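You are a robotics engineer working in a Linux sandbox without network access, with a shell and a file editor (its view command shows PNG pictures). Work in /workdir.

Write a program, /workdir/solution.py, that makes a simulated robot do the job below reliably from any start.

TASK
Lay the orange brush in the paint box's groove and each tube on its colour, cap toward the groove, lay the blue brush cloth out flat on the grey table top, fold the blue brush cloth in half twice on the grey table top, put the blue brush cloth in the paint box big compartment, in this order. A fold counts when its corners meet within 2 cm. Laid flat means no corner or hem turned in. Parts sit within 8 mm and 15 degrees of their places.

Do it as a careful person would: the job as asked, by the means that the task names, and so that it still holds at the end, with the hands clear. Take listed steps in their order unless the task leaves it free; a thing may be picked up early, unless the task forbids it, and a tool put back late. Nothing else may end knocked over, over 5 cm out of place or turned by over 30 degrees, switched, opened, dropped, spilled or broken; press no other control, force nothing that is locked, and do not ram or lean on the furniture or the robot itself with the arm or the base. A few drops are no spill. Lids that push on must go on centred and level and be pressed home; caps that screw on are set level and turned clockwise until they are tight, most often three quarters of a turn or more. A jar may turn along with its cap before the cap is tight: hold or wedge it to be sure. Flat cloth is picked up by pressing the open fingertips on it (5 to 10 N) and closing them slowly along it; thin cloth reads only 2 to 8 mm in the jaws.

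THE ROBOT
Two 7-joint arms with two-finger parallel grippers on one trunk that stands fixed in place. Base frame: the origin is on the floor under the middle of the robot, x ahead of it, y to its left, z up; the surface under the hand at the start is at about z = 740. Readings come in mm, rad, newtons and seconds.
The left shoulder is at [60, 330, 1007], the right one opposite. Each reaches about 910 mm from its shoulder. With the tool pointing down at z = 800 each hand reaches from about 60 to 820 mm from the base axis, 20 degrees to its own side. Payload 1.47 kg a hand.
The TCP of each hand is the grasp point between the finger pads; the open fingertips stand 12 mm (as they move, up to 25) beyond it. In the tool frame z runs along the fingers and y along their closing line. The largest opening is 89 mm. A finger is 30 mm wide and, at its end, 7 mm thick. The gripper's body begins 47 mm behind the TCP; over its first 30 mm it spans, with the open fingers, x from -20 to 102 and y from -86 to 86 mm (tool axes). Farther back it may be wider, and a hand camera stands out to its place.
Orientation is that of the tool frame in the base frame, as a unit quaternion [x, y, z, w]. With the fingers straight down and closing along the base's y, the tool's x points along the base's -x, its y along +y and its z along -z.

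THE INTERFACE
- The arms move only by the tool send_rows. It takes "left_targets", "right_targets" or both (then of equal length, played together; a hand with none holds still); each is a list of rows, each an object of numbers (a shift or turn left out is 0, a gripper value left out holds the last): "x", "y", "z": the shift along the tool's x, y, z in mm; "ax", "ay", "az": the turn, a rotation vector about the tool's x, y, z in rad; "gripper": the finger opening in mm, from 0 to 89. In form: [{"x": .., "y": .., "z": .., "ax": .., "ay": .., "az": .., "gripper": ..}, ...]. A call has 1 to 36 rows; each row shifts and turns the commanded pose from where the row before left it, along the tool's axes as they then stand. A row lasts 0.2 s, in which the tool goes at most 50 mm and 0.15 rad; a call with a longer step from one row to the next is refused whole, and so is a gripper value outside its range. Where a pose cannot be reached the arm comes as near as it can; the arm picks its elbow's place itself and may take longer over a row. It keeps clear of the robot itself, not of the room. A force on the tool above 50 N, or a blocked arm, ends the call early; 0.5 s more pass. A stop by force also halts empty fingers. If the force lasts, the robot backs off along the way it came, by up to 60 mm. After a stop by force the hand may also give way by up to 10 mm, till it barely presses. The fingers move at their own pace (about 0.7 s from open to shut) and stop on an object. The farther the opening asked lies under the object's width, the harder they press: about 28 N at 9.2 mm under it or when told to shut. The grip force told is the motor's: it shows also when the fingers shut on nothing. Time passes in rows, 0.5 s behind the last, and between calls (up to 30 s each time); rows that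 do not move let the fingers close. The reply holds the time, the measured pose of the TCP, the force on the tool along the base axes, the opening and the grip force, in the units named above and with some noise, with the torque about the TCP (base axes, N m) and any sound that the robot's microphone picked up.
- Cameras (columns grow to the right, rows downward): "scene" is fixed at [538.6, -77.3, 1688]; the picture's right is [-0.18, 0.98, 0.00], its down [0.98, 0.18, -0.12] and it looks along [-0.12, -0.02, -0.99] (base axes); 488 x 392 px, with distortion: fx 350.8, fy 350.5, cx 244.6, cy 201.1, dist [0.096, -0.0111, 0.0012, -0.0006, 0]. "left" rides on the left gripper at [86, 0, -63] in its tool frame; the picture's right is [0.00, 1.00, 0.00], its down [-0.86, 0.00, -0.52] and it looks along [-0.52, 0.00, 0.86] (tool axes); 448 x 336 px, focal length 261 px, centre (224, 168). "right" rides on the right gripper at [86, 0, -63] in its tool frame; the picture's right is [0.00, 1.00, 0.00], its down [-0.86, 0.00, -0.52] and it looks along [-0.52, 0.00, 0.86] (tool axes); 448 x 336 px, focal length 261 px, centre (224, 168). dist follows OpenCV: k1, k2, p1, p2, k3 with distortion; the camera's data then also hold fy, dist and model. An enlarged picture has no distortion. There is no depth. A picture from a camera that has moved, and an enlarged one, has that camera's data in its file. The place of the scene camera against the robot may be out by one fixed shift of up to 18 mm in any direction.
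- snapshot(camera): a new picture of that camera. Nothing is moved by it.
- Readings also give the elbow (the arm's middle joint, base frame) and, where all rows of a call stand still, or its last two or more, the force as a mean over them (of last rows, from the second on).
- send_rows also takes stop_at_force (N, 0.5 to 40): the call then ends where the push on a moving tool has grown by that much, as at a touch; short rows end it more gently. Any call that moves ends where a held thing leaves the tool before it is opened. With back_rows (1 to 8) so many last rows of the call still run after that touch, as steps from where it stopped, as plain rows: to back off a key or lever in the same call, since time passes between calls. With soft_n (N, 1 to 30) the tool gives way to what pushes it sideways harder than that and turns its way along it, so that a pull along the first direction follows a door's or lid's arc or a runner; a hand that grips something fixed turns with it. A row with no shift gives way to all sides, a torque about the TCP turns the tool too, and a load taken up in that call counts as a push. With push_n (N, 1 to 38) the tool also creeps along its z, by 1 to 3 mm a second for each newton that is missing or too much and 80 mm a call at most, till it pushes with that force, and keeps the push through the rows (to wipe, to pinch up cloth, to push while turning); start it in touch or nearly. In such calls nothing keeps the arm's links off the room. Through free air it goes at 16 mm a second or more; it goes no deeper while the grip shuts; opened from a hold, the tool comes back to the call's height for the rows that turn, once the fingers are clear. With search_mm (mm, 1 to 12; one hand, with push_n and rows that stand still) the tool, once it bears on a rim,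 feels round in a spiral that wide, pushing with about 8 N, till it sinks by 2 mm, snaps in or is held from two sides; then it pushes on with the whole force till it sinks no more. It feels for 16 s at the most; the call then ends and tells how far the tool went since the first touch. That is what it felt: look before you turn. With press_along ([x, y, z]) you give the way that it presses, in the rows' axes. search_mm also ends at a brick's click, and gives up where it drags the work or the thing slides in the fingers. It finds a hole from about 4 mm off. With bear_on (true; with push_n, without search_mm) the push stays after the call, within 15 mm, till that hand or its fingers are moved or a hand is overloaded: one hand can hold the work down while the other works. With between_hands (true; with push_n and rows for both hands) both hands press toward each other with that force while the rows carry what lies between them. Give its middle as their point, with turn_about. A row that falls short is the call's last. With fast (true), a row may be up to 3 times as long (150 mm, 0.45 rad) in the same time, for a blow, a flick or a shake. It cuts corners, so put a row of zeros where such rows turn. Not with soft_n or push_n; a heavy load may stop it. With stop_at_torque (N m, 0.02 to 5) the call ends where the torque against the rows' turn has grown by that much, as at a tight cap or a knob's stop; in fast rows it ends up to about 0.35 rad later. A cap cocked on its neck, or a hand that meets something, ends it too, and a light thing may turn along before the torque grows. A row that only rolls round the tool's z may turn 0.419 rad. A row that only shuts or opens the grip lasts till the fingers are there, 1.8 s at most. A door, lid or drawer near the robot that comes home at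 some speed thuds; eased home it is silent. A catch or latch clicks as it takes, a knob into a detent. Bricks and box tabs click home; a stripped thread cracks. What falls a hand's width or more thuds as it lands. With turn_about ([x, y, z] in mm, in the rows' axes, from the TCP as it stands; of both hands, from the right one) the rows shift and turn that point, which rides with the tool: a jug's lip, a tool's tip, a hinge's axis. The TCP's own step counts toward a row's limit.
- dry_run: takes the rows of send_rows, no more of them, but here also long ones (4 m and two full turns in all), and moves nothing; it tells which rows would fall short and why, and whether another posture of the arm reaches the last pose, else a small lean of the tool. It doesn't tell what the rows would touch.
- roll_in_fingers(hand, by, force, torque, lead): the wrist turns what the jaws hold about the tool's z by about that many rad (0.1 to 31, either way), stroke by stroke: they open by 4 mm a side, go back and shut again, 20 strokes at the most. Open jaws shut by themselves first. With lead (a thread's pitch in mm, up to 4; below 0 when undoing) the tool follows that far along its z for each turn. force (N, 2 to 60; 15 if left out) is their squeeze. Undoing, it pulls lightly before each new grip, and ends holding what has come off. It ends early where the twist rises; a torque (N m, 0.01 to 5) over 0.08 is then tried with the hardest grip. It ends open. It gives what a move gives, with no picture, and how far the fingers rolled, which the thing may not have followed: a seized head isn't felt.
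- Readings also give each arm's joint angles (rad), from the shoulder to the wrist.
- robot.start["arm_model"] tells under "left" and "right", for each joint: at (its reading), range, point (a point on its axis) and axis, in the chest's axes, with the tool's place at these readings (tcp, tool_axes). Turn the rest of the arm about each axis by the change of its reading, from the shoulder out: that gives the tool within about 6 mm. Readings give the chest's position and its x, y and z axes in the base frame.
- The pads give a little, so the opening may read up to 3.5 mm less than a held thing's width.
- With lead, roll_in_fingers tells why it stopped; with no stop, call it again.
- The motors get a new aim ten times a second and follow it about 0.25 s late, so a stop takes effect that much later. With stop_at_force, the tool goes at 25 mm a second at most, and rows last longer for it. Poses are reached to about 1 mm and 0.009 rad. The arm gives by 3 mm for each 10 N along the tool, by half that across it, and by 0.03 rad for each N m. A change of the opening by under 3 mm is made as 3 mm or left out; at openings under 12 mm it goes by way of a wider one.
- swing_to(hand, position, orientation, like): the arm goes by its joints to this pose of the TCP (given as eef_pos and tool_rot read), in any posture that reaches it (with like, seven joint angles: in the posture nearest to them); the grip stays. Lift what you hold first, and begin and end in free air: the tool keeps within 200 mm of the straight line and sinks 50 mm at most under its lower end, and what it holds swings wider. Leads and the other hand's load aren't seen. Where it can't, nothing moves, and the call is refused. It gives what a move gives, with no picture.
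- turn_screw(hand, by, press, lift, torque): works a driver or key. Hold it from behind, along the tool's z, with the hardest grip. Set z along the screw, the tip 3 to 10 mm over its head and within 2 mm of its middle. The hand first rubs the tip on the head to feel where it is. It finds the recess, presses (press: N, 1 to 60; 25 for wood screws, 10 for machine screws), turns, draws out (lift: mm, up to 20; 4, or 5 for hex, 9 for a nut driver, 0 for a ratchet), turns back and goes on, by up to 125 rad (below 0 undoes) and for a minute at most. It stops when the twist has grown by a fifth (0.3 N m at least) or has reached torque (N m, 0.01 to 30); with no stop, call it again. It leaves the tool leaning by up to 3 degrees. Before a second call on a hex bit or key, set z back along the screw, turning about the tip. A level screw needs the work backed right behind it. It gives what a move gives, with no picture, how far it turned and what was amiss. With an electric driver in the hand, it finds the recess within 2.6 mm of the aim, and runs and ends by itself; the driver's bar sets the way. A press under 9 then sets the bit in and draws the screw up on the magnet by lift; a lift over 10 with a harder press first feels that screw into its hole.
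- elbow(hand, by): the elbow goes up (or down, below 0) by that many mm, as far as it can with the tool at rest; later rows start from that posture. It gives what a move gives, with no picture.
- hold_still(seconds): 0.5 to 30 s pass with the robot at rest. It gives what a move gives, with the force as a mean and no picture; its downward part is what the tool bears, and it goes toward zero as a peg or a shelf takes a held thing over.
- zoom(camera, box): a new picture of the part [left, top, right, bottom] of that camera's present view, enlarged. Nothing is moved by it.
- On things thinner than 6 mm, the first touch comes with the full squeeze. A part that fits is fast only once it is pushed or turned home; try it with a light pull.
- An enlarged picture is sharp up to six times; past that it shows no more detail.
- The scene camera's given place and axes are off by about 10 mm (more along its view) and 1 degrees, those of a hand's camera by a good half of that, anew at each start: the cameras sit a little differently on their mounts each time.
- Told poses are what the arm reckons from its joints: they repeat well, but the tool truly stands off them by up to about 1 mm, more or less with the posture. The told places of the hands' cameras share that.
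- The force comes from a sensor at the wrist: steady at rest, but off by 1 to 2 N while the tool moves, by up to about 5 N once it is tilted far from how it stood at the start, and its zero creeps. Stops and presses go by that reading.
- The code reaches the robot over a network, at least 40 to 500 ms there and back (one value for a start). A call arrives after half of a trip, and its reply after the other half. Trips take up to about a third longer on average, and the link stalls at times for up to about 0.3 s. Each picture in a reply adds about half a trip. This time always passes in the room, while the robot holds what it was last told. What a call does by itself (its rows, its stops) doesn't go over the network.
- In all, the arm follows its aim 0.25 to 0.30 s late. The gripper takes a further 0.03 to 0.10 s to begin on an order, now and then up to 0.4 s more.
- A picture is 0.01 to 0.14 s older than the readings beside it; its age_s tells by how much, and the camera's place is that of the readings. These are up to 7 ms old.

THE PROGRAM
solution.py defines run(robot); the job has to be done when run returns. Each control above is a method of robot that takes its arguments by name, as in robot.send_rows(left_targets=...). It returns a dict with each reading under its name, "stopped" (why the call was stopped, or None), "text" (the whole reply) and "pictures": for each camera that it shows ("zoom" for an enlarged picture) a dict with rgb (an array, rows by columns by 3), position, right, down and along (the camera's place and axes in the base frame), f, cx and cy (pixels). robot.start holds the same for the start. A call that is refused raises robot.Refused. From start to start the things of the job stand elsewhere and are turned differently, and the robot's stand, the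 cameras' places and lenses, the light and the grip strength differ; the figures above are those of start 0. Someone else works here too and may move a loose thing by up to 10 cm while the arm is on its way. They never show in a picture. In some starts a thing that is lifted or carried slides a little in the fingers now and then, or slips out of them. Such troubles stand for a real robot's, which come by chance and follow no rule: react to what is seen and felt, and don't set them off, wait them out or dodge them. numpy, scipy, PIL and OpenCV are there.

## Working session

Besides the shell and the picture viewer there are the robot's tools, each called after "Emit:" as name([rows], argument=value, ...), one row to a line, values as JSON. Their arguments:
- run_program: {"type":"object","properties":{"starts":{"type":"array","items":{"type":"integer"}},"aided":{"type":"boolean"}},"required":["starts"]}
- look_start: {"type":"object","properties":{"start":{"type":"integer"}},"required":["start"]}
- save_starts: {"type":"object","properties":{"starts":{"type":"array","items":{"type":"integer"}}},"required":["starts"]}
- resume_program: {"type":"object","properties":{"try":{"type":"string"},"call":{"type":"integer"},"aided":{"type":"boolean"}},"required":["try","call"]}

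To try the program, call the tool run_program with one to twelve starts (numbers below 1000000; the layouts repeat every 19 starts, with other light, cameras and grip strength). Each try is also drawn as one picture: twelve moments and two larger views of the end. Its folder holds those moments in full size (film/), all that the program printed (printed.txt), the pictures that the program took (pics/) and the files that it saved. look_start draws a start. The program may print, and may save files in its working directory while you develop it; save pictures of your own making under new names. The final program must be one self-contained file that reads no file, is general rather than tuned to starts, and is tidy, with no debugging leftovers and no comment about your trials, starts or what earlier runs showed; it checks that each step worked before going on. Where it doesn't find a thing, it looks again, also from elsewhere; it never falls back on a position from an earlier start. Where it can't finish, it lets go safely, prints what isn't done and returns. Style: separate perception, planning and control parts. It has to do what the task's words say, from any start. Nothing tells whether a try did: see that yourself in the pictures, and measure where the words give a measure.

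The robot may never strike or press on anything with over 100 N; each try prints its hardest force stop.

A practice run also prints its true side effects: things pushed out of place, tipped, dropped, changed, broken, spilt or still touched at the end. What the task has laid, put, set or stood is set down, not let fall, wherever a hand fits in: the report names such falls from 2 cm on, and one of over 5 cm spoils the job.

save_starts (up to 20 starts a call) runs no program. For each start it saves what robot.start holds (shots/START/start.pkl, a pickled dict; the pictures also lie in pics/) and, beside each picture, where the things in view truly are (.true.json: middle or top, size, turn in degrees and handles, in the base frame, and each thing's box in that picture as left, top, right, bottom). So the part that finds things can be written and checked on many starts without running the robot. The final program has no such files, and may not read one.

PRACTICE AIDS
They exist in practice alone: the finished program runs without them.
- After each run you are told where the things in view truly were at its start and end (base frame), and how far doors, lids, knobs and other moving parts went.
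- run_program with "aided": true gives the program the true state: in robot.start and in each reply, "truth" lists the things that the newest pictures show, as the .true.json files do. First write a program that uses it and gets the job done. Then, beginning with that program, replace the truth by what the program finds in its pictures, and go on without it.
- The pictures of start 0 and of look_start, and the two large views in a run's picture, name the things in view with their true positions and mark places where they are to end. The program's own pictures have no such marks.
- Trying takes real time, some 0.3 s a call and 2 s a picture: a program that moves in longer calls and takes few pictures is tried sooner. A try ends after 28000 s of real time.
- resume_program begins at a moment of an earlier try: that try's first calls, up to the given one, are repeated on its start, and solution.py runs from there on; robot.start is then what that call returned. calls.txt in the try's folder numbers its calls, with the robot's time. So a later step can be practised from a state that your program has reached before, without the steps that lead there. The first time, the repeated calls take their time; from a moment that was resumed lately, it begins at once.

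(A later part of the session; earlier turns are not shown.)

View /workdir/v/a.png

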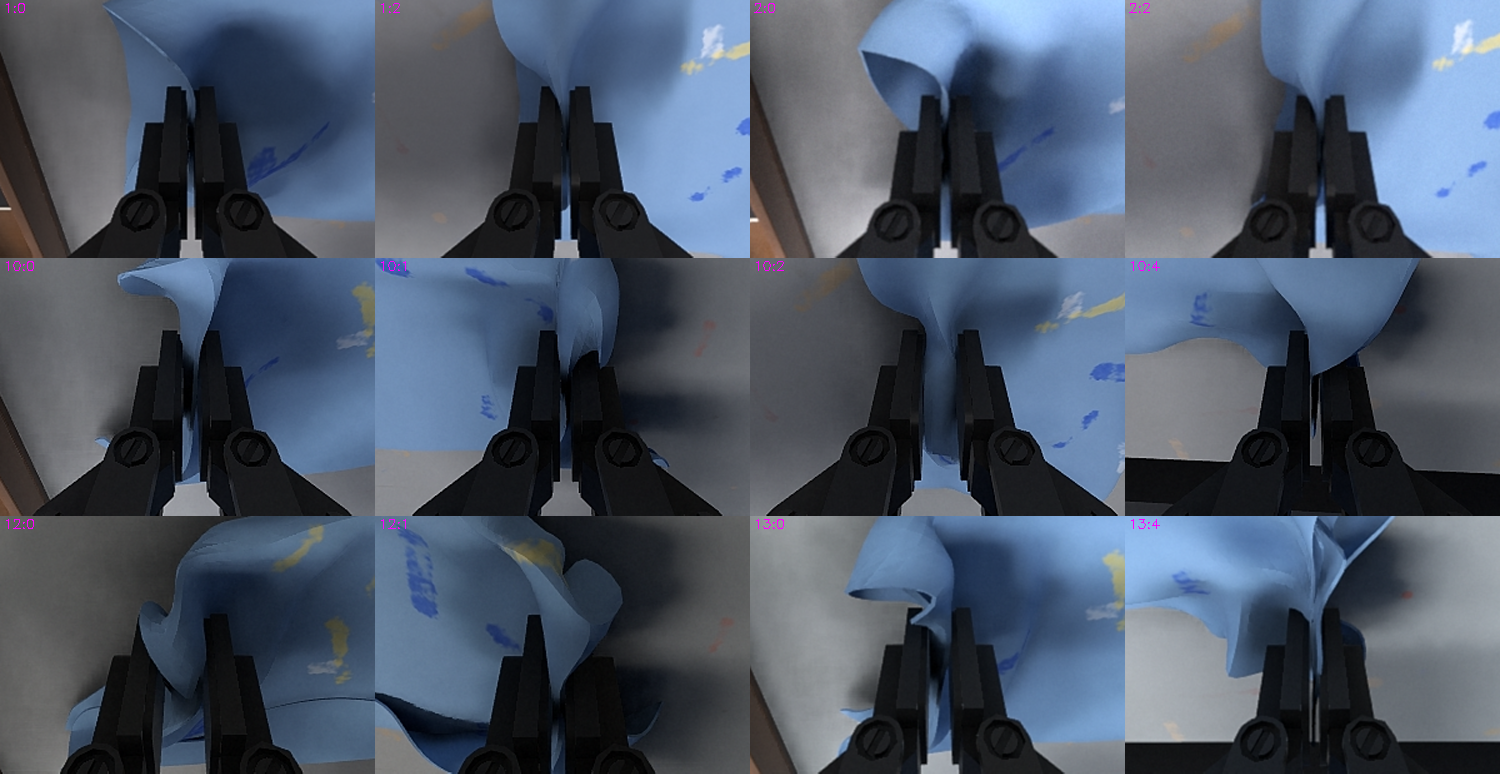

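```bash
cd /workdir && ls && wc -l src/*.py dev/*.py dev/*.sh && cat src/a_head.py src/f_plan.py
```

```text
dev
old_src_019
pics
runs
shots
solution.py
src
start0
v
   127 src/a_head.py
   172 src/b_view.py
   136 src/c_box.py
    78 src/d_parts.py
   109 src/e_cloth.py
   370 src/f_plan.py
   190 src/g_control.py
   249 src/h_job.py
    27 dev/brt.py
    16 dev/bv.py
    30 dev/calt.py
    11 dev/clv.py
    30 dev/cv.py
    20 dev/e1.py
    45 dev/e10.py
    21 dev/e11.py
    21 dev/e12.py
    17 dev/e13.py
    30 dev/e14.py
    23 dev/e2.py
    26 dev/e3.py
     8 dev/e4.py
    30 dev/e5.py
    25 dev/e6.py
    10 dev/e7.py
    45 dev/e8.py
     7 dev/e9.py
    15 dev/hvt.py
    75 dev/lib0.py
   235 dev/lib1.py
   103 dev/lib2.py
    43 dev/lib3.py
    14 dev/mk.py
    14 dev/mont.py
    18 dev/partt.py
    11 dev/pk.py
    28 dev/plant.py
    16 dev/pt2.py
    21 dev/rs.py
     1 dev/starts.py
     7 dev/tv.py
    27 dev/util.py
    82 dev/wrap.py
    17 dev/x1.py
    20 dev/x2.py
    13 dev/x4.py
    16 dev/xcur.py
    42 dev/xlib.py
     8 dev/xr.py
     5 dev/build.sh
     3 dev/cl.sh
     2 dev/l.sh
     4 dev/last.sh
     3 dev/s.sh
     3 dev/sum.sh
  2719 total
"""Pack a paint box: brush and tubes to their places, then the cloth laid flat, folded twice and put in.

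The file has five parts: the models of the things, perception, planning, control, and the job that ties them.
Lengths are in mm, angles in rad, and places in the robot's base frame unless a frame is named.
"""
import math
from collections import Counter
from functools import cached_property
from typing import NamedTuple

import cv2
import numpy as np
from scipy import ndimage, optimize
from scipy.spatial.transform import Rotation

PI = math.pi

# ======================================================================================================================
# Models
# ======================================================================================================================

TABLE_Z = 740.0

# The robot.
HANDS = ("left", "right")
SIDE = {"left": 1, "right": -1}
SHOULDER = {"left": np.array([60.0, 330.0, 1007.0]), "right": np.array([60.0, -330.0, 1007.0])}
CAMERA_IN_TOOL = np.array([86.0, 0.0, -63.0])
CAMERA_LEAN = math.atan2(0.52, 0.86)
OPEN = 89.0

# The paint box. Its frame has u pointing from the tube slots to the big compartment, and v to the left of that.
BOX_HALF = np.array([178.0, 135.0])
BOX_WALL = 6.0
FLOOR_Z = TABLE_Z + 6.0
RIB_Z = FLOOR_Z + 8.0
RIM_Z = TABLE_Z + 26.0
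STRIP_U = (-52.5, -25.5)
GROOVE_U = -39.0
SLOT_U = -113.0
SLOT_V = (np.arange(6) - 2.5) * 43.5
DIVIDER_V = (np.arange(5) - 2.0) * 43.5
LABEL_U = -83.5
LABEL_AREA = 43.0 * 24.0
COMPARTMENT_U = 74.0
COMPARTMENT_HALF = np.array([98.0, 129.0])

# A tube's frame has its first axis toward the cap; the brush's has it toward the bristles.
BRUSH = "brush"
BRIGHT_COLOURS = ("red", "blue", "green", "yellow")
COLOURS = BRIGHT_COLOURS + ("white", "black")
TUBE_HALF = 53.0
TUBE_Z = FLOOR_Z + 8.0
BRUSH_HALF = 103.5
BRUSH_Z = FLOOR_Z + 6.0
CLOTH_SIDES = (363.0, 303.0)


def tube_half_width(s):
    return np.interp(s, (-53, -47, 30, 34, 38, 39, 53), (17.5, 17.5, 12.8, 12.5, 10.0, 9.0, 9.0))


def brush_half_width(s):
    return np.interp(s, (-103.5, -60, 0, 50, 103.5), (2.5, 5.0, 6.5, 5.5, 6.5))


def unit(v):
    v = np.asarray(v, float)
    return v / (np.linalg.norm(v) + 1e-12)


def heading(angle):
    return np.array([math.cos(angle), math.sin(angle)])


def angle_of(v):
    return math.atan2(v[1], v[0])


def left_of(v):
    return np.array([-v[1], v[0]])


def wrap(angle, period=2 * PI):
    return (angle + period / 2) % period - period / 2


def distance(a, b):
    return float(np.linalg.norm(np.asarray(a) - np.asarray(b)))


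def at(xy, z):
    """Points of the plane, lifted to a height."""
    xy = np.asarray(xy, float)[..., :2]
    return np.concatenate([xy, np.broadcast_to(z, xy.shape[:-1])[..., None]], -1)


def grid(first, second):
    return np.stack(np.meshgrid(first, second, indexing="ij"), -1).reshape(-1, 2).astype(float)


class Place:
    """Where a thing lies: its middle and the heading of its first axis."""

    def __init__(self, xy, yaw):
        self.xy = np.array(xy, float)
        self.yaw = float(yaw)

    @property
    def axes(self):
        return np.array([heading(self.yaw), heading(self.yaw + PI / 2)])

    def to_base(self, points):
        out = np.array(points, float)
        out[..., :2] = out[..., :2] @ self.axes + self.xy
        return out

    def to_own(self, points):
        return (np.asarray(points, float)[..., :2] - self.xy) @ self.axes.T

    def moved(self, along, across, turn=0.0):
        return Place(self.to_base((along, across)), self.yaw + turn)

    def near(self, other, mm, rad, period=2 * PI):
        return distance(self.xy, other.xy) <= mm and abs(wrap(self.yaw - other.yaw, period)) <= rad


# ======================================================================================================================
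# Planning
# ======================================================================================================================

HOVER_Z = TABLE_Z + 125.0
TRAVEL_Z = TABLE_Z + 260.0


def lean_matrix(lean):
    return Rotation.from_rotvec([lean[1], -lean[0], 0.0]).as_matrix()


class Pose:
    """A pose of the TCP. The yaw is the heading of the tool's -x with the fingers down, counted on through full turns
    as the wrist does; the lean is the way and angle by which the fingers point off the vertical."""

    def __init__(self, p, yaw, lean=(0.0, 0.0), opening=None):
        self.p = np.array(p, float)
        self.yaw = float(yaw)
        self.lean = np.array(lean, float)
        self.opening = opening

    @property
    def axes(self):
        c, s = heading(self.yaw)
        return lean_matrix(self.lean) @ np.array([[-c, -s, 0.0], [-s, c, 0.0], [0.0, 0.0, -1.0]])

    def at_height(self, z, opening=None):
        return Pose(at(self.p, z), self.yaw, self.lean, opening)

    def raised(self, dz, opening=None):
        return self.at_height(self.p[2] + dz, opening)

    def toward(self, other, share):
        return Pose(self.p + (other.p - self.p) * share, self.yaw + (other.yaw - self.yaw) * share,
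                    self.lean + (other.lean - self.lean) * share, other.opening)


def finger_length(opening):
    """How far the fingertips stand beyond the TCP; they swing on links, and reach farthest when nearly shut."""
    return math.sqrt(55.0 ** 2 - (opening / 2 - 9) ** 2) - 30.04


def wrist_middle(hand, xy):
    """The yaw in the middle of the wrist's range, which is a little under a full turn wide."""
    return angle_of(np.asarray(xy)[:2] - SHOULDER[hand][:2]) + SIDE[hand] * PI


def wrist_yaw(hand, xy, yaw):
    middle = wrist_middle(hand, xy)
    return middle + wrap(yaw - middle)


def reach_lean(hand, p):
    """The least outward lean of the fingers with which the arm reaches a point."""
    out = np.asarray(p)[:2] - SHOULDER[hand][:2]
    for lean in np.arange(0.0, 1.0, 0.02):
        c, s = heading(lean)
        if math.hypot(np.linalg.norm(out) - 247 * s - 76 * c, p[2] + 247 * c - 76 * s - SHOULDER[hand][2]) < 638:
            break
    return unit(out) * lean


def air_pose(hand, xy, z, yaw, opening=None):
    return Pose(at(xy, z), yaw, reach_lean(hand, at(xy, z)), opening)


def tip_pose(hand, xy, z, yaw, span, lean=(0.0, 0.0), opening=None):
    """The pose that has the middle of the fingertips, span apart, over xy and their lowest edge at z."""
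    pose = Pose((0, 0, 0), yaw, reach_lean(hand, at(xy, z + 24)) + lean, opening)
    axes = pose.axes
    pose.p = at(xy, z + abs(axes[2, 0]) * 15 + abs(axes[2, 1]) * (span / 2 + 7)) - axes[:, 2] * finger_length(span)
    return pose


def camera_pose(hand, xy, height, yaw=PI, lean=CAMERA_LEAN):
    """The pose that has the hand's camera that high over a point of the table; at the full lean it looks straight down."""
    pose = Pose((0, 0, 0), wrist_yaw(hand, xy, yaw), -heading(yaw) * lean, OPEN)
    pose.p = at(xy, TABLE_Z + height) - pose.axes @ CAMERA_IN_TOOL
    return pose


def easy_posture(hand, pose):
    """Joint angles with the elbow over the line from the shoulder to the hand, far from the joints' ends."""
    azimuth = angle_of(pose.p[:2] - SHOULDER[hand][:2])
    return [-SIDE[hand] * azimuth, 0.3, 0.0, 1.6, 0.0, 1.4, SIDE[hand] * (pose.yaw - wrist_middle(hand, pose.p))]


def rest_pose(hand, yaw=None):
    """Out of the other hand's way and of the cameras' view."""
    xy = SHOULDER[hand][:2] + (270, 230 * SIDE[hand])
    middle = wrist_middle(hand, xy)
    return Pose(at(xy, TRAVEL_Z), middle if yaw is None else np.clip(yaw, middle - 2.6, middle + 2.6), opening=OPEN)


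def calibration_poses(hand, box):
    """Views of the labels from different heights and sides, after the one from straight above."""
    def over(u, v, height, turn, lean):
        return camera_pose(hand, box.to_base((u, v)), height, box.yaw + turn, lean)

    if hand == "left":
        return [over(-75, -60, 240, PI / 2, 0.25), over(-20, 0, 190, PI, 0.0), over(-75, 60, 240, -PI / 2, 0.25)]
    return [over(-75, 40, 240, -PI / 2, 0.25)]


# ---- The brush and the tubes ----

def part_goal(name, place, box, slots):
    if name == BRUSH:
        return box.moved(GROOVE_U, 0, PI / 2 if wrap(place.yaw - box.yaw) > 0 else -PI / 2)
    return box.moved(SLOT_U, SLOT_V[slots[name]])


def sits_at(name, place, goal, mm, rad):
    return place.near(goal, mm, rad, PI if name == BRUSH else 2 * PI)


def part_shape(name):
    """Half length, half width along the axis, and height of the axis when the part lies on the box's floor."""
    return (BRUSH_HALF, brush_half_width, BRUSH_Z) if name == BRUSH else (TUBE_HALF, tube_half_width, TUBE_Z)


def part_points(name, place, shrink=2.0):
    half, width, _ = part_shape(name)
    along = np.arange(-half + shrink, half - shrink, 2.0)
    return place.to_base(np.vstack([np.c_[along, share * np.maximum(width(along) - shrink, 0)] for share in (-1, -0.5, 0, 0.5, 1)]))


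def box_height(box, points):
    """The height of the box's top surface, or of the table, at points of the plane."""
    u, v = box.to_own(points).T
    out = np.maximum(abs(u) - BOX_HALF[0], abs(v) - BOX_HALF[1])
    rib = (abs(u[:, None] - STRIP_U).min(1) < 1.5) | ((u < STRIP_U[0]) & (abs(v[:, None] - DIVIDER_V).min(1) < 1.5))
    return np.select([out > 0, out > -BOX_WALL, rib], [TABLE_Z, RIM_Z, RIB_Z], FLOOR_Z)


def part_height(name, place, rise, points):
    """The height of a part's top at points of the plane; rise is how far it lies above the box's floor."""
    half, width, z = part_shape(name)
    along, across = place.to_own(points).T
    axis, radius = (z, width(along)) if name == BRUSH else (z + 0.13 * along, np.interp(along, (-47, 0, 34, 40), (1, 9, 12.5, 9)))
    top = axis + rise + radius * np.sqrt(np.maximum(1 - (across / width(along)) ** 2, 0))
    return np.where((abs(along) < half) & (abs(across) < width(along)), top, TABLE_Z)


class Layout:
    """The box and the parts in and round it, as a height map."""

    def __init__(self, box, parts, on_top):
        self.box = box
        self.parts = {}
        self.rises = {}
        for name in sorted(parts, key=lambda name: name == on_top):
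            self.rises[name] = np.percentile(self.height(part_points(name, parts[name], 4.0)), 98) - FLOOR_Z
            self.parts[name] = parts[name]

    def height(self, points, without=None):
        tops = [part_height(name, place, self.rises[name], points) for name, place in self.parts.items() if name != without]
        return np.max([box_height(self.box, points)] + tops, 0)

    def is_free(self, name, place):
        """Whether no other part takes up that place."""
        points = part_points(name, place, 4.0)
        return np.mean(self.height(points, name) > box_height(self.box, points)) < 0.02

    def is_covered(self, name):
        points = part_points(name, self.parts[name], 4.0)
        return any(np.mean(part_height(other, self.parts[other], 0, points) > TABLE_Z) > 0.02
                   for other in self.parts if self.rises[other] > self.rises[name] + 4)

    def lowest_tips(self, name, grip, opening, margin):
        """How low the fingertips can go and shut at a grip. A finger is 7 mm thick at its end, more from 8 mm up."""
        lowest = []
        for thickness, above in ((7.0, 0.0), (12.0, 8.0)):
            across = np.linspace(0.3 * opening, opening / 2 + thickness + margin, 12)
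            points = grip.to_base(grid(np.linspace(-15 - margin, 15 + margin, 17), np.r_[across, -across]))
            lowest.append(self.height(points, name).max() + 1.5 - above)
        return max(lowest)


class Transfer:
    """How a part is taken and laid down: the grip's place along it, the opening, and the two poses."""

    def __init__(self, take, lay, opening, width, carry_z):
        self.take, self.lay = take, lay
        self.opening, self.width = opening, width
        self.carry_z = carry_z


def plan_transfer(hand, name, layout, goal):
    """The best way to bring a part to its goal, or None where the fingers have no room."""
    _, half_width, axis_z = part_shape(name)
    place, rise = layout.parts[name], layout.rises[name]
    if name == BRUSH:
        alongs, plays, deep = (0, 15, -15, 30, -30), (7, 5), axis_z - 2.5 + rise
    else:
        alongs, plays, deep = (16, 8, 24, 0, -8, 50), (12, 8, 5), axis_z - 2.0 + rise
    options = []
    for along in alongs:
        width = 2 * float(half_width(along - 15 if along > 40 else along))
        lay = min(lay_options(name, layout, goal, along, width), key=lambda option: option[0])
        for play in plays:
            for shift in (0.0, -0.25, 0.25, -0.45, 0.45):
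                grip = place.moved(along, shift * play)
                tips = max(deep, layout.lowest_tips(name, grip, width + play, 1.5))
                if tips - deep > (3.5 if name == BRUSH else 9.0):
                    continue
                cost = 0.15 * abs(along - alongs[0]) + 0.5 * (plays[0] - play) + 3 * abs(shift) + (tips - deep) + lay[0]
                options += [(cost + flip, grip, tips, lay, width + play, width, flip) for flip in (0.0, PI)]
    for _, grip, tips, (_, spot, lay_tips), opening, width, flip in sorted(options, key=lambda option: option[0]):
        yaws = [wrist_yaw(hand, p.xy, p.yaw + PI + flip) for p in (grip, spot)]
        if all(abs(yaw - wrist_middle(hand, p.xy)) < PI - 0.2 for yaw, p in zip(yaws, (grip, spot))):
            length = finger_length(width)
            take = air_pose(hand, grip.xy, tips + length, yaws[0])
            lay = air_pose(hand, spot.xy, max(lay_tips, tips - rise + 1.0) + length, yaws[1])
            return Transfer(take, lay, opening, width, take.p[2] + max(32.0 - rise, 12.0))
    return None


def lay_options(name, layout, goal, along, width):
    """(cost, place of the grip, fingertip height): beside a wall the part is turned a little to make room for a finger."""
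    for aside in (0.0, 5.0, -5.0):
        spot = goal.moved(along, aside, aside / (TUBE_HALF + 16) if name != BRUSH else 0.0)
        tips = max(RIB_Z + 1.5, layout.lowest_tips(name, spot, width + 4, 0.3))
        yield 0.4 * abs(aside) + tips - RIB_Z, spot, tips


def plan_nudge(name, place, goal):
    """For a part that lies in its own groove or slot but not far enough along: (fingertip track, its height), or None."""
    along, across = goal.to_own(place.xy)
    if abs(across) > 7 or abs(wrap(place.yaw - goal.yaw, PI if name == BRUSH else 2 * PI)) > 0.15:
        return None
    press, top = (0.0, BRUSH_Z + 6.5) if name == BRUSH else (16.0, TUBE_Z + 13.0)
    return [place.to_base((press, 0)), place.to_base((press, 0)) - along * goal.axes[0]], top


# ---- The cloth ----

def covers_box(cloth, box, margin=10.0):
    return bool(np.any(np.all(abs(box.to_own(cloth.rim)) < BOX_HALF + margin, axis=1)))


def tracks_off_box(cloth, box):
    """For each hand, where it presses on the cloth beyond the box and where it slides to, so that the cloth comes off."""
    own = box.to_own(cloth.corners)
    aside = np.clip(cloth.centre[1] - 60, -100, 90) - cloth.centre[1]
    tracks = {}
    for hand, near, far in (("left", NEAR_LEFT, FAR_LEFT), ("right", NEAR_RIGHT, FAR_RIGHT)):
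        hem = own[far] - own[near]
        press = own[near] + hem * max(BOX_HALF[0] + 69 - own[near][0], 25) / hem[0] - SIDE[hand] * 45 * left_of(unit(hem))
        tracks[hand] = list(box.to_base([press, press + (max(BOX_HALF[0] + 52 - own[near][0], 0), aside)]))
    return tracks


def folding_place(box):
    """The middle of the flat cloth's near hem: to the right of the box, where both hands reach all of the cloth."""
    y = box.to_base(BOX_HALF * [(1, -1), (-1, -1)])[:, 1].min() - 43 - CLOTH_SIDES[1] / 2
    return np.array([260.0 if y < -230 else 280.0, y])


def is_flat(cloth):
    """Whether the outline is the whole rectangle, with no corner or hem turned in."""
    sides = np.array(CLOTH_SIDES[::-1] * 2)
    return cloth.whole and abs(cloth.lengths - sides).max() < 13 and cloth.gaps.max() < 12 and cloth.area > 0.94 * np.prod(CLOTH_SIDES)


def bezier(points, count):
    points, order = np.array(points, float), len(points) - 1
    return [sum(math.comb(order, i) * t ** i * (1 - t) ** (order - i) * points[i] for i in range(order + 1)) for t in np.linspace(0, 1, count)]


def tracks_to_spread(cloth, goal):
    """For each hand, a track from a near corner: round the box, then straight toward the robot, which draws the cloth flat."""
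    left, right = cloth.inside(NEAR_LEFT, 22, 20), cloth.inside(NEAR_RIGHT, 20, 22)
    start, end = (left + right) / 2, goal + (20, 0)
    bend = (start[0], end[1] - np.clip(start[1] - end[1], -10, 10))
    middles = bezier([start, bend, bend, (max(start[0] - 60, end[0]), end[1])], 5) + [end]
    spans = np.linspace(distance(left, right) / 2, CLOTH_SIDES[1] / 2 - 22.5, len(middles))
    angles = np.linspace(angle_of(left - right), PI / 2, len(middles))
    return {hand: [m + SIDE[hand] * s * heading(a) for m, s, a in zip(middles, spans, angles)] for hand in HANDS}


class Pinch:
    """A hem taken with one finger on the table just outside it and the other on the cloth, bite inside it."""

    def __init__(self, hand, hem, inward, bite, opening, layers, near_yaw):
        self.hand, self.inward, self.opening, self.layers = hand, inward, opening, layers
        self.held = hem + inward * (bite - 3.0)
        self.yaw = near_yaw + wrap(angle_of(inward) - PI / 2 - near_yaw, PI)

    def pose(self, opening, dz=0.0):
        """While the fingers shut, the hand follows so that the finger on the cloth stays where it is."""
        xy = self.held - self.inward * (max(opening, 6.0) / 2 - 3.0)
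        return tip_pose(self.hand, xy, TABLE_Z + 1 + self.layers + dz, self.yaw, self.opening, opening=opening)

    def closing(self):
        poses = [self.pose(opening) for opening in np.r_[np.linspace(self.opening, 0, 9), 0, 0]]
        return [pose.at_height(poses[0].p[2], pose.opening) for pose in poses]

    def has_cloth(self, opening):
        """Each layer lies doubled in the jaws."""
        return opening > (1.2 if self.layers == 1 else 3.4)


class FoldStyle(NamedTuple):
    """The layers taken, how far from the corner and how deep; the arc's height, and its lean, lead and height at the end."""
    layers: int
    inset: float
    bite: float
    opening: float
    height: float
    lean: float
    lead: float
    low: float


FIRST_FOLD = FoldStyle(layers=1, inset=50, bite=40, opening=49, height=110, lean=0.0, lead=39, low=7)
SECOND_FOLD = FoldStyle(layers=2, inset=98, bite=44, opening=56, height=90, lean=0.6, lead=42, low=10)


class Fold:
    """One hand's part in a fold: the pinch, the arc that brings the hem onto the goal, and the way out from under it."""

    def __init__(self, hand, hem, goal, inward, near_yaw, style):
        self.pinch = Pinch(hand, hem, inward, style.bite, style.opening, style.layers, near_yaw)
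        start, end = self.pinch.held, goal - inward * style.lead

        def pose(xy, up, span, lean, opening=None):
            return tip_pose(hand, xy, TABLE_Z + style.low + up, self.pinch.yaw, span, -inward * style.lean * lean, opening)

        arc = ((0.12, 0.42), (0.3, 0.85), (0.5, 1), (0.75, 0.65), (0.9, 0.25), (1, 0))
        out = ((3, 0, 14, 1), (12, 0.5, 30, 0.8), (22, 1, 45, 0.6), (40, 3, 45, 0.4), (57, 28, 45, 0.2), (40, 90, 45, 0))
        self.arc = [pose(start + (end - start) * share, style.height * up, 6, share) for share, up in arc]
        self.out = [pose(end + inward * on, up, opening, lean, opening) for on, up, opening, lean in out]


def first_fold(cloth):
    """The far hem goes onto the near one, with a hand near each corner."""
    inward = unit(cloth.side(FAR_LEFT) - cloth.side(NEAR_RIGHT))
    folds = {}
    for hand, yaw in (("left", 1.5 * PI), ("right", -0.5 * PI)):
        offset = SIDE[hand] * (cloth.lengths[FAR_RIGHT] / 2 - FIRST_FOLD.inset)
        hem = cloth.corners[[FAR_LEFT, FAR_RIGHT]].mean(0) + offset * unit(cloth.side(FAR_RIGHT))
        goal = cloth.corners[[NEAR_LEFT, NEAR_RIGHT]].mean(0) - offset * unit(cloth.side(NEAR_LEFT))
        folds[hand] = Fold(hand, hem, goal, inward, yaw, FIRST_FOLD)
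    return folds


def second_fold(cloth):
    """Both layers of the left hem go onto the right one, taken in the middle by one hand."""
    inward = unit(cloth.side(NEAR_LEFT) - cloth.side(FAR_RIGHT))
    hem, goal = cloth.inside(NEAR_LEFT, 0, SECOND_FOLD.inset), cloth.inside(NEAR_RIGHT, SECOND_FOLD.inset, 0)
    return {"right": Fold("right", hem, goal, inward, -PI, SECOND_FOLD)}


class Carry(NamedTuple):
    pinch: Pinch
    way: list


def carry_to_box(cloth, box):
    """The folded cloth is taken by its spine and drawn over the box's wall into the big compartment."""
    spine = cloth.corners[[NEAR_LEFT, FAR_LEFT]].mean(0)
    hand = min(HANDS, key=lambda hand: max(distance(p, SHOULDER[hand][:2]) for p in (spine, box.to_base((COMPARTMENT_U, 64)))))
    pinch = Pinch(hand, spine, left_of(unit(cloth.side(FAR_LEFT))), 35, 50, 4, SIDE[hand] * PI)
    u, v = box.to_own(pinch.held)
    stations = (((COMPARTMENT_U + u) / 2, v + 90, 50, -0.3), (COMPARTMENT_U + 10, -165, 72, -0.2),
                (COMPARTMENT_U + 10, 14, 72, 0), (COMPARTMENT_U, 64, 50, 0))
    way = [air_pose(hand, box.to_base((u, v)), TABLE_Z + up, SIDE[hand] * PI + box.yaw + turn) for u, v, up, turn in stations]
    return {hand: Carry(pinch, way)}
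```

```bash
cd /workdir && cat src/g_control.py
```

```text
# ======================================================================================================================
# Control
# ======================================================================================================================

class Unfinished(Exception):
    """A step cannot be done."""


class Arms:
    """Drives the two hands by poses in the base frame."""

    def __init__(self, robot):
        self.robot = robot
        self.reading = robot.start
        self.aims = {hand: self.pose(hand) for hand in HANDS}

    def pose(self, hand):
        axes = Rotation.from_quat(self.reading[f"{hand}_tool_rot"]).as_matrix()
        p = np.array(self.reading[f"{hand}_eef_pos"], float)
        lean = unit(axes[:2, 2]) * math.acos(min(1.0, -axes[2, 2]))
        yaw = angle_of((lean_matrix(lean).T @ axes)[:, 1]) - PI / 2
        wrist = wrist_middle(hand, p) + SIDE[hand] * self.reading[f"{hand}_joint angles"][6]
        return Pose(p, wrist + wrap(yaw - wrist), lean)

    def opening(self, hand):
        return self.reading[f"{hand}_opening"]

    @staticmethod
    def rows(poses):
        """The steps from each pose to the next, in the tool's axes."""
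        rows = []
        for a, b in zip(poses, poses[1:]):
            step = np.r_[a.axes.T @ (b.p - a.p), Rotation.from_matrix(a.axes.T @ b.axes).as_rotvec()]
            rows.append(dict(zip(("x", "y", "z", "ax", "ay", "az"), step.tolist())))
            if b.opening is not None:
                rows[-1]["gripper"] = float(b.opening)
        return rows

    def play(self, paths, **options):
        """Plays a row for each step of each hand's path. True if nothing stopped them."""
        rows = {hand: self.rows(path) for hand, path in paths.items()}
        count = max(len(r) for r in rows.values())
        size = math.ceil(count / math.ceil(count / 36))
        for first in range(0, count, size):
            self.reading = self.robot.send_rows(**{f"{hand}_targets": r[first:first + size] for hand, r in rows.items()}, **options)
            if self.reading["stopped"]:
                break
        for hand, path in paths.items():
            pose, end = self.pose(hand), path[-1]
            there = not self.reading["stopped"] and not options and distance(pose.p, end.p) < 2.5 and abs(pose.axes - end.axes).max() < 0.02
            self.aims[hand] = end.raised(0.0) if there else pose
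        return not self.reading["stopped"]

    def move(self, ways, step=45.0, **options):
        """Takes the hands through their poses together, by at most step mm a row."""
        paths = {hand: [self.aims[hand]] for hand in ways}
        for stage in zip(*ways.values()):
            legs = [(paths[hand], paths[hand][-1], pose) for hand, pose in zip(ways, stage)]
            count = max(max(distance(a.p, b.p) / step, (abs(b.yaw - a.yaw) + distance(a.lean, b.lean)) / 0.14) for _, a, b in legs)
            count = max(1, math.ceil(count - 1e-6))
            for path, a, b in legs:
                path += [a.toward(b, (k + 1) / count) for k in range(count)]
        return self.play(paths, **options)

    def go(self, hand, *poses, step=45.0, **options):
        return self.move({hand: poses}, step, **options)

    def grip(self, hands, openings, **options):
        return self.play({hand: [self.aims[hand]] + [self.aims[hand].raised(0.0, o) for o in openings] for hand in hands}, **options)

    def is_at(self, hand, goal, mm):
        pose = self.pose(hand)
        return distance(pose.p, goal.p) < mm and abs(pose.axes - goal.axes).max() < 0.015 * mm

    def is_wound(self, hand):
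        """Whether the shoulder has turned so far that it may run into its end."""
        return abs(self.reading[f"{hand}_joint angles"][0]) > 2.2

    def unwind(self, hand, goal):
        """Changes the arm's posture high over the table, and comes down to the goal."""
        here = self.aims[hand]
        self.go(hand, air_pose(hand, here.p[:2], max(here.p[2], TRAVEL_Z), here.yaw))
        above = air_pose(hand, goal.p[:2], TRAVEL_Z, goal.yaw) if goal.p[2] < TRAVEL_Z else goal
        try:
            self.reading = self.robot.swing_to(hand=hand, position=above.p.tolist(), like=easy_posture(hand, above),
                                               orientation=Rotation.from_matrix(above.axes).as_quat().tolist())
        except self.robot.Refused:
            pass
        self.aims[hand] = self.pose(hand)
        self.go(hand, goal)

    def travel(self, goals):
        """Takes the hands to their goals above all that lies on the table. True if they got there."""
        ways = {hand: [self.aims[hand], goal.at_height(max(goal.p[2], HOVER_Z), goal.opening), goal] for hand, goal in goals.items()}
        for hand, (here, *_) in ways.items():
            ways[hand][0] = air_pose(hand, here.p[:2], HOVER_Z, here.yaw) if here.p[2] < HOVER_Z - 10 else here
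        self.move(ways)
        if not all(self.is_at(hand, goal, 2.5) for hand, goal in goals.items()):
            self.move({hand: [goal] for hand, goal in goals.items()})
        for hand, goal in goals.items():
            if self.is_wound(hand) or not self.is_at(hand, goal, 6):
                self.unwind(hand, goal)
        return all(self.is_at(hand, goal, 6) for hand, goal in goals.items())

    def hover(self, goals):
        """Takes the hands to where their work begins, after an idle one has made way."""
        self.rest(*(hand for hand in HANDS if hand not in goals))
        if not self.travel(goals):
            self.rest(*goals)
            if not self.travel(goals):
                raise Unfinished("the hands cannot get there")

    def rest(self, *hands):
        goals = {hand: rest_pose(hand, self.aims[hand].yaw) for hand in hands}
        goals = {hand: goal for hand, goal in goals.items() if distance(goal.p, self.aims[hand].p) > 10}
        if goals:
            self.travel(goals)

    def clear(self):
        """Sets down what a hand still holds, and takes both hands away."""
        for hand in HANDS:
            if self.reading[f"{hand}_finger_force"] > 5 and self.opening(hand) > 1.2:
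                self.go(hand, self.aims[hand].at_height(TABLE_Z + 30), step=5, stop_at_force=4)
                self.let_go(hand, min(self.opening(hand) + 12, OPEN))
        self.rest(*HANDS)

    # ---- The brush and the tubes ----

    def take(self, hand, plan, aside=0.0):
        """From above a part: down round it, grip and lift. True if it is in the fingers."""
        pose = Pose(plan.take.p + aside * plan.take.axes[:, 1], plan.take.yaw, plan.take.lean)
        self.go(hand, pose.raised(45, plan.opening), pose.at_height(max(pose.p[2] + 16, RIM_Z + 30)), step=20)
        if not self.go(hand, pose, step=4, stop_at_force=4) and self.pose(hand).p[2] > pose.p[2] + 1.5:
            self.go(hand, pose.raised(45), step=20)
            return False
        self.grip([hand], [plan.width, plan.width - 9.5, plan.width - 9.5])
        if not self.holds(hand, plan):
            self.let_go(hand, plan.opening)
            return False
        return self.go(hand, pose.at_height(plan.carry_z), step=12) and self.holds(hand, plan)

    def holds(self, hand, plan):
        return plan.width - 6.5 < self.opening(hand) < plan.width + 9

    def lay(self, hand, plan):
        """Carries the part low, so that it cannot fall far, and sets it down."""
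        if self.go(hand, plan.lay.at_height(plan.carry_z), step=30) and self.holds(hand, plan):
            self.go(hand, plan.lay, step=5, stop_at_force=5)
        self.let_go(hand, max(self.opening(hand), plan.width) + 4.5)

    def let_go(self, hand, opening):
        self.grip([hand], [opening, opening])
        self.go(hand, self.aims[hand].raised(45), step=15)

    def slide(self, tracks, yaws, step, top=TABLE_Z, force=5):
        """From above the tracks' starts: presses the shut fingers on what lies there and draws it along them."""
        def touching(hand, xy, dz):
            return tip_pose(hand, xy, top + dz, yaws[hand], 0.0, opening=0.0)

        self.move({hand: [touching(hand, track[0], 35)] for hand, track in tracks.items()}, 25)
        self.move({hand: [touching(hand, track[0], 4)] for hand, track in tracks.items()}, 12)
        self.grip(tracks, [0] * 4, push_n=force)
        dz = {hand: self.aims[hand].p[2] - touching(hand, track[0], 0).p[2] for hand, track in tracks.items()}
        self.move({hand: [touching(hand, xy, dz[hand]) for xy in track[1:]] for hand, track in tracks.items()}, step, push_n=force)
        self.move({hand: [air_pose(hand, self.aims[hand].p[:2], HOVER_Z, yaws[hand])] for hand in tracks}, 30)

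    # ---- The cloth ----

    def pinch(self, pinches, force):
        """From above the hems: presses on them, shuts slowly and lifts a little. True if every hand has its cloth."""
        self.move({hand: [pinch.pose(pinch.opening, 35)] for hand, pinch in pinches.items()}, 25)
        self.move({hand: [pinch.pose(pinch.opening, 4)] for hand, pinch in pinches.items()}, 12)
        self.grip(pinches, [None] * 5, push_n=force)
        self.play({hand: pinch.closing() for hand, pinch in pinches.items()}, push_n=force)
        self.move({hand: [self.aims[hand].raised(15)] for hand in pinches}, 8)
        if all(pinch.has_cloth(self.opening(hand)) for hand, pinch in pinches.items()):
            return True
        self.move({hand: [pinch.pose(6, 8).at_height(self.aims[hand].p[2] - 8)] for hand, pinch in pinches.items()}, 8)
        self.move({hand: [pinch.pose(opening, up) for opening, up in ((20, 6), (35, 6), (pinch.opening, 8), (pinch.opening, 60))]
                   for hand, pinch in pinches.items()}, 12)
        return False

    def fold(self, folds):
        self.move({hand: fold.arc for hand, fold in folds.items()}, 16)
        self.move({hand: fold.out for hand, fold in folds.items()}, 12)

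    def drag(self, hand, way):
        self.go(hand, *way, step=14)
        self.grip([hand], [10, 20, 30, 40])
        self.go(hand, self.aims[hand].at_height(HOVER_Z), step=20)
```

```bash
cd /workdir && cat src/h_job.py
```

```text
# ======================================================================================================================
# The job
# ======================================================================================================================

WORK_AREA = ((560.0, 0.0), 450.0)


class Job:
    def __init__(self, robot):
        self.arms = Arms(robot)
        self.eyes = Eyes(robot)
        self.box = None
        self.slots = None
        self.parts = {}
        self.cloth = None

    # ---- Looking ----

    def look_down(self, hand, xy, height):
        self.arms.rest(*(other for other in HANDS if other != hand))
        self.arms.travel({hand: camera_pose(hand, np.clip(xy, (380, -550), (680, 550)), height)})
        return self.eyes.look(hand)

    def look_round(self):
        self.arms.rest(*HANDS)
        return self.eyes.look("scene")

    def search_box(self):
        """A rough place of the box, from the scene camera or else from a hand over one place after another."""
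        view = self.look_round()
        box = find_box(view, *WORK_AREA, turns(4))
        if box:
            self.eyes.balanced(view, box)
        for hand, y in (("left", 150), ("left", 350), ("right", -50), ("right", -250)):
            box = box or find_box(self.look_down(hand, (400, y), 520), (450, y), 220, turns(4))
        if not box:
            raise Unfinished("the paint box is not to be seen")
        return box

    def approach_box(self, hand, guess):
        """A view of the box from straight above and its rough place in that view, or None."""
        for offset, height in (((-40, 0), 430), ((-25, 20), 400), ((-55, -25), 480)):
            view = self.look_down(hand, guess.to_base(offset), height)
            box = find_box(view, guess.xy, 140, turns(2, guess.yaw, 0.3))
            if box and distance(box.xy, guess.xy) < 50:
                return self.eyes.balanced(view, box), box
            guess = box or guess
        return None

    def survey(self):
        """Finds the box, reads its labels, and learns from it how the hands' cameras sit on their mounts."""
        for _ in range(3):
            guess, views, guesses, slots = self.search_box(), [], [], None
            for hand in HANDS[::-1]:
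                found = self.approach_box(hand, guess)
                if not found:
                    break
                view, guess = found
                slots = slots or read_labels(view, guess)
                views.append(view)
                for pose in calibration_poses(hand, guess):
                    self.arms.travel({hand: pose})
                    views.append(self.eyes.look(hand))
                guesses += [guess] * (len(views) - len(guesses))
            if found and slots:
                box, mounts, misfit = calibrate(views, guesses, slots)
                if misfit < 1.6:
                    self.box, self.slots = box, slots
                    self.eyes.mounts.update(mounts)
                    return
        raise Unfinished("the paint box is not plain to see")

    def see_box(self, offset=(-25, 0), height=410):
        """Follows the box, wherever it may have been moved, and gives a view of it from straight above."""
        for attempt in range(4):
            view = self.look_down("left", self.box.to_base(offset), height + 25 * attempt)
            box = fit_box(view, self.box)
            if not box:
                rough = find_box(view, self.box.xy, 140, turns(2, self.box.yaw, 0.6))
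                box = rough and fit_box(view, rough)
                self.box = box or rough or (self.search_box() if attempt else self.box)
            if box and distance(view.position[:2], box.to_base(offset)) < 60:
                self.box = box
                return view
        raise Unfinished("the paint box is not plain to see")

    def see_layout(self, on_top=None):
        """The box and the parts; one that is missing is looked for from two more places."""
        known, self.parts = self.parts, {}
        for offset, height in (((-25, 0), 410), ((20, 30), 460), ((-60, -30), 370)):
            view = self.see_box(offset, height)
            for name in COLOURS + (BRUSH,):
                others = [place for other, place in self.parts.items() if BRUSH not in (name, other)]
                place = self.parts.get(name) or (name in known and track_part(view, name, known[name]))
                place = place or find_part(view, name, self.box.xy, 230, others)
                if place:
                    self.parts[name] = place
            if len(self.parts) == len(PATTERNS):
                break
        return Layout(self.box, self.parts, on_top)

    def see_cloth(self, hand, xy):
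        """Finds the cloth from straight above: first at xy, then where some of it shows."""
        for attempt in range(3):
            view = self.look_down(hand, xy, 520 + 30 * attempt)
            cloth = find_cloth(view, xy, 400)
            if cloth and (cloth.whole or attempt):
                self.cloth = cloth
                return cloth
            cloth = cloth or find_cloth(self.look_round(), WORK_AREA[0], 700)
            xy = cloth.centre if cloth else xy + (0, -200)
        raise Unfinished("the cloth is not to be seen")

    def reach_cloth(self, hand, plan):
        """Brings the hands over the cloth by plan(cloth) -> (work, poses), and plans anew if it has been moved meanwhile."""
        for attempt in range(4):
            cloth = self.cloth
            work, poses = plan(cloth)
            self.arms.hover(poses)
            if attempt and self.cloth_kept_still or all(cloth.still_there(self.eyes.look(hand)) for hand in poses):
                return work
            self.cloth_kept_still = abs(self.see_cloth(hand, cloth.centre).centre - cloth.centre).max() < 8
        raise Unfinished("the cloth does not keep still")

    # ---- The brush and the tubes ----

    def uncover(self):
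        """Slides the cloth off the box, where it hides the brush."""
        self.see_cloth("left", self.box.to_base((200, -20)))
        for _ in range(3):
            if not covers_box(self.cloth, self.box):
                return
            self.slide_cloth("left", lambda cloth: tracks_off_box(cloth, self.box), {"left": PI, "right": 0.4 - PI}, 12)
            self.see_cloth("left", (680, 60))
        if covers_box(self.cloth, self.box):
            raise Unfinished("the cloth stays on the box")

    def goals(self):
        return {name: part_goal(name, place, self.box, self.slots) for name, place in self.parts.items()}

    def misplaced(self, mm, rad):
        """The parts that are not seen at their places: the brush first, then the tubes from the walls inward."""
        goals = self.goals()
        order = [BRUSH] + sorted(COLOURS, key=lambda colour: -abs(SLOT_V[self.slots[colour]]))
        return [name for name in order if name not in goals or not sits_at(name, self.parts[name], goals[name], mm, rad)]

    def stow_part(self, name, layout, attempt):
        """One try at bringing a part to its place. False if there is no way to it now."""
        place, goal = self.parts[name], self.goals()[name]
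        if layout.is_covered(name) or not layout.is_free(name, goal):
            return False
        nudge = plan_nudge(name, place, goal)
        if nudge:
            yaw = wrist_yaw("left", place.xy, wrist_middle("left", place.xy) + wrap(goal.yaw - wrist_middle("left", place.xy), PI))
            self.arms.hover({"left": air_pose("left", nudge[0][0], HOVER_Z, yaw, 0)})
            self.arms.slide({"left": nudge[0]}, {"left": yaw}, 3, nudge[1], 3)
            return True
        plan = plan_transfer("left", name, layout, goal)
        if not plan:
            return False
        self.arms.hover({"left": plan.take.at_height(HOVER_Z + 5, OPEN)})
        finer = confirm_part(self.eyes.look("left"), name, place)
        if finer:
            layout.parts[name] = finer
            plan = plan_transfer("left", name, layout, goal) or plan
        if (finer or attempt % 2) and self.arms.take("left", plan, (0.0, 1.5, -1.5)[attempt % 3]):
            self.arms.lay("left", plan)
            self.parts[name] = goal
        return True

    def stow_parts(self):
        attempts, last = Counter(), None
        while True:
            layout = self.see_layout(last)
            todo = [name for name in self.misplaced(5.5, 0.17) if name in self.parts and attempts[name] < 6]
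            last = next((name for name in todo if self.stow_part(name, layout, attempts[name])), None)
            if not last:
                break
            attempts[last] += 1
        self.check_parts()

    def check_parts(self):
        wrong = self.misplaced(8.0, math.radians(15))
        if wrong:
            raise Unfinished("not at its place: " + ", ".join(wrong))

    # ---- The cloth ----

    def slide_cloth(self, looking_hand, plan_tracks, yaws, step):
        def plan(cloth):
            tracks = plan_tracks(cloth)
            return tracks, {hand: air_pose(hand, tracks[hand][0], HOVER_Z, yaws[hand], OPEN) for hand in HANDS}

        self.arms.slide(self.reach_cloth(looking_hand, plan), yaws, step)

    def lay_flat(self):
        goal = folding_place(self.box)
        self.see_cloth("left", self.cloth.centre)
        self.slide_cloth("left", lambda cloth: tracks_to_spread(cloth, goal), {"left": 1.5 * PI - 0.5, "right": -0.5 * PI}, 20)
        if not is_flat(self.see_cloth("right", goal + (180, 0))):
            print("NOTE not flat")

    def take_hems(self, plan_work):
        """Pinches the cloth by plan_work(cloth) -> {hand: work with a pinch}, harder at each new try."""
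        def plan(cloth):
            work = plan_work(cloth)
            return work, {hand: w.pinch.pose(w.pinch.opening).at_height(HOVER_Z, OPEN) for hand, w in work.items()}

        for force in (7, 9, 10):
            work = self.reach_cloth("right", plan)
            if self.arms.pinch({hand: w.pinch for hand, w in work.items()}, force):
                return work
            self.see_cloth("right", self.cloth.centre)
        raise Unfinished("the fingers get no hold of the cloth")

    def fold(self, plan_folds):
        self.arms.fold(self.take_hems(plan_folds))
        self.see_cloth("right", self.cloth.corners[:2].mean(0) + (90, 0))

    def fold_twice(self):
        self.fold(first_fold)
        self.fold(second_fold)

    def put_in_box(self):
        (hand, carry), = self.take_hems(lambda cloth: carry_to_box(cloth, self.box)).items()
        self.arms.drag(hand, carry.way)
        self.see_cloth("left", self.box.to_base((COMPARTMENT_U, 0)))
        self.see_layout()
        self.check_parts()


def run(robot):
    job = Job(robot)
    steps = [("finding the paint box", job.survey),
             ("drawing the cloth off the box", job.uncover),
             ("laying the brush and the tubes in their places", job.stow_parts),
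             ("laying the cloth flat", job.lay_flat),
             ("folding the cloth twice", job.fold_twice),
             ("putting the cloth in the big compartment", job.put_in_box)]
    try:
        while steps:
            steps[0][1]()
            steps.pop(0)
        print("Done.")
    except (Unfinished, robot.Refused) as trouble:
        print(f"Stopped: {trouble}. Not done: {'; '.join(name for name, _ in steps)}.")
    job.arms.clear()
```

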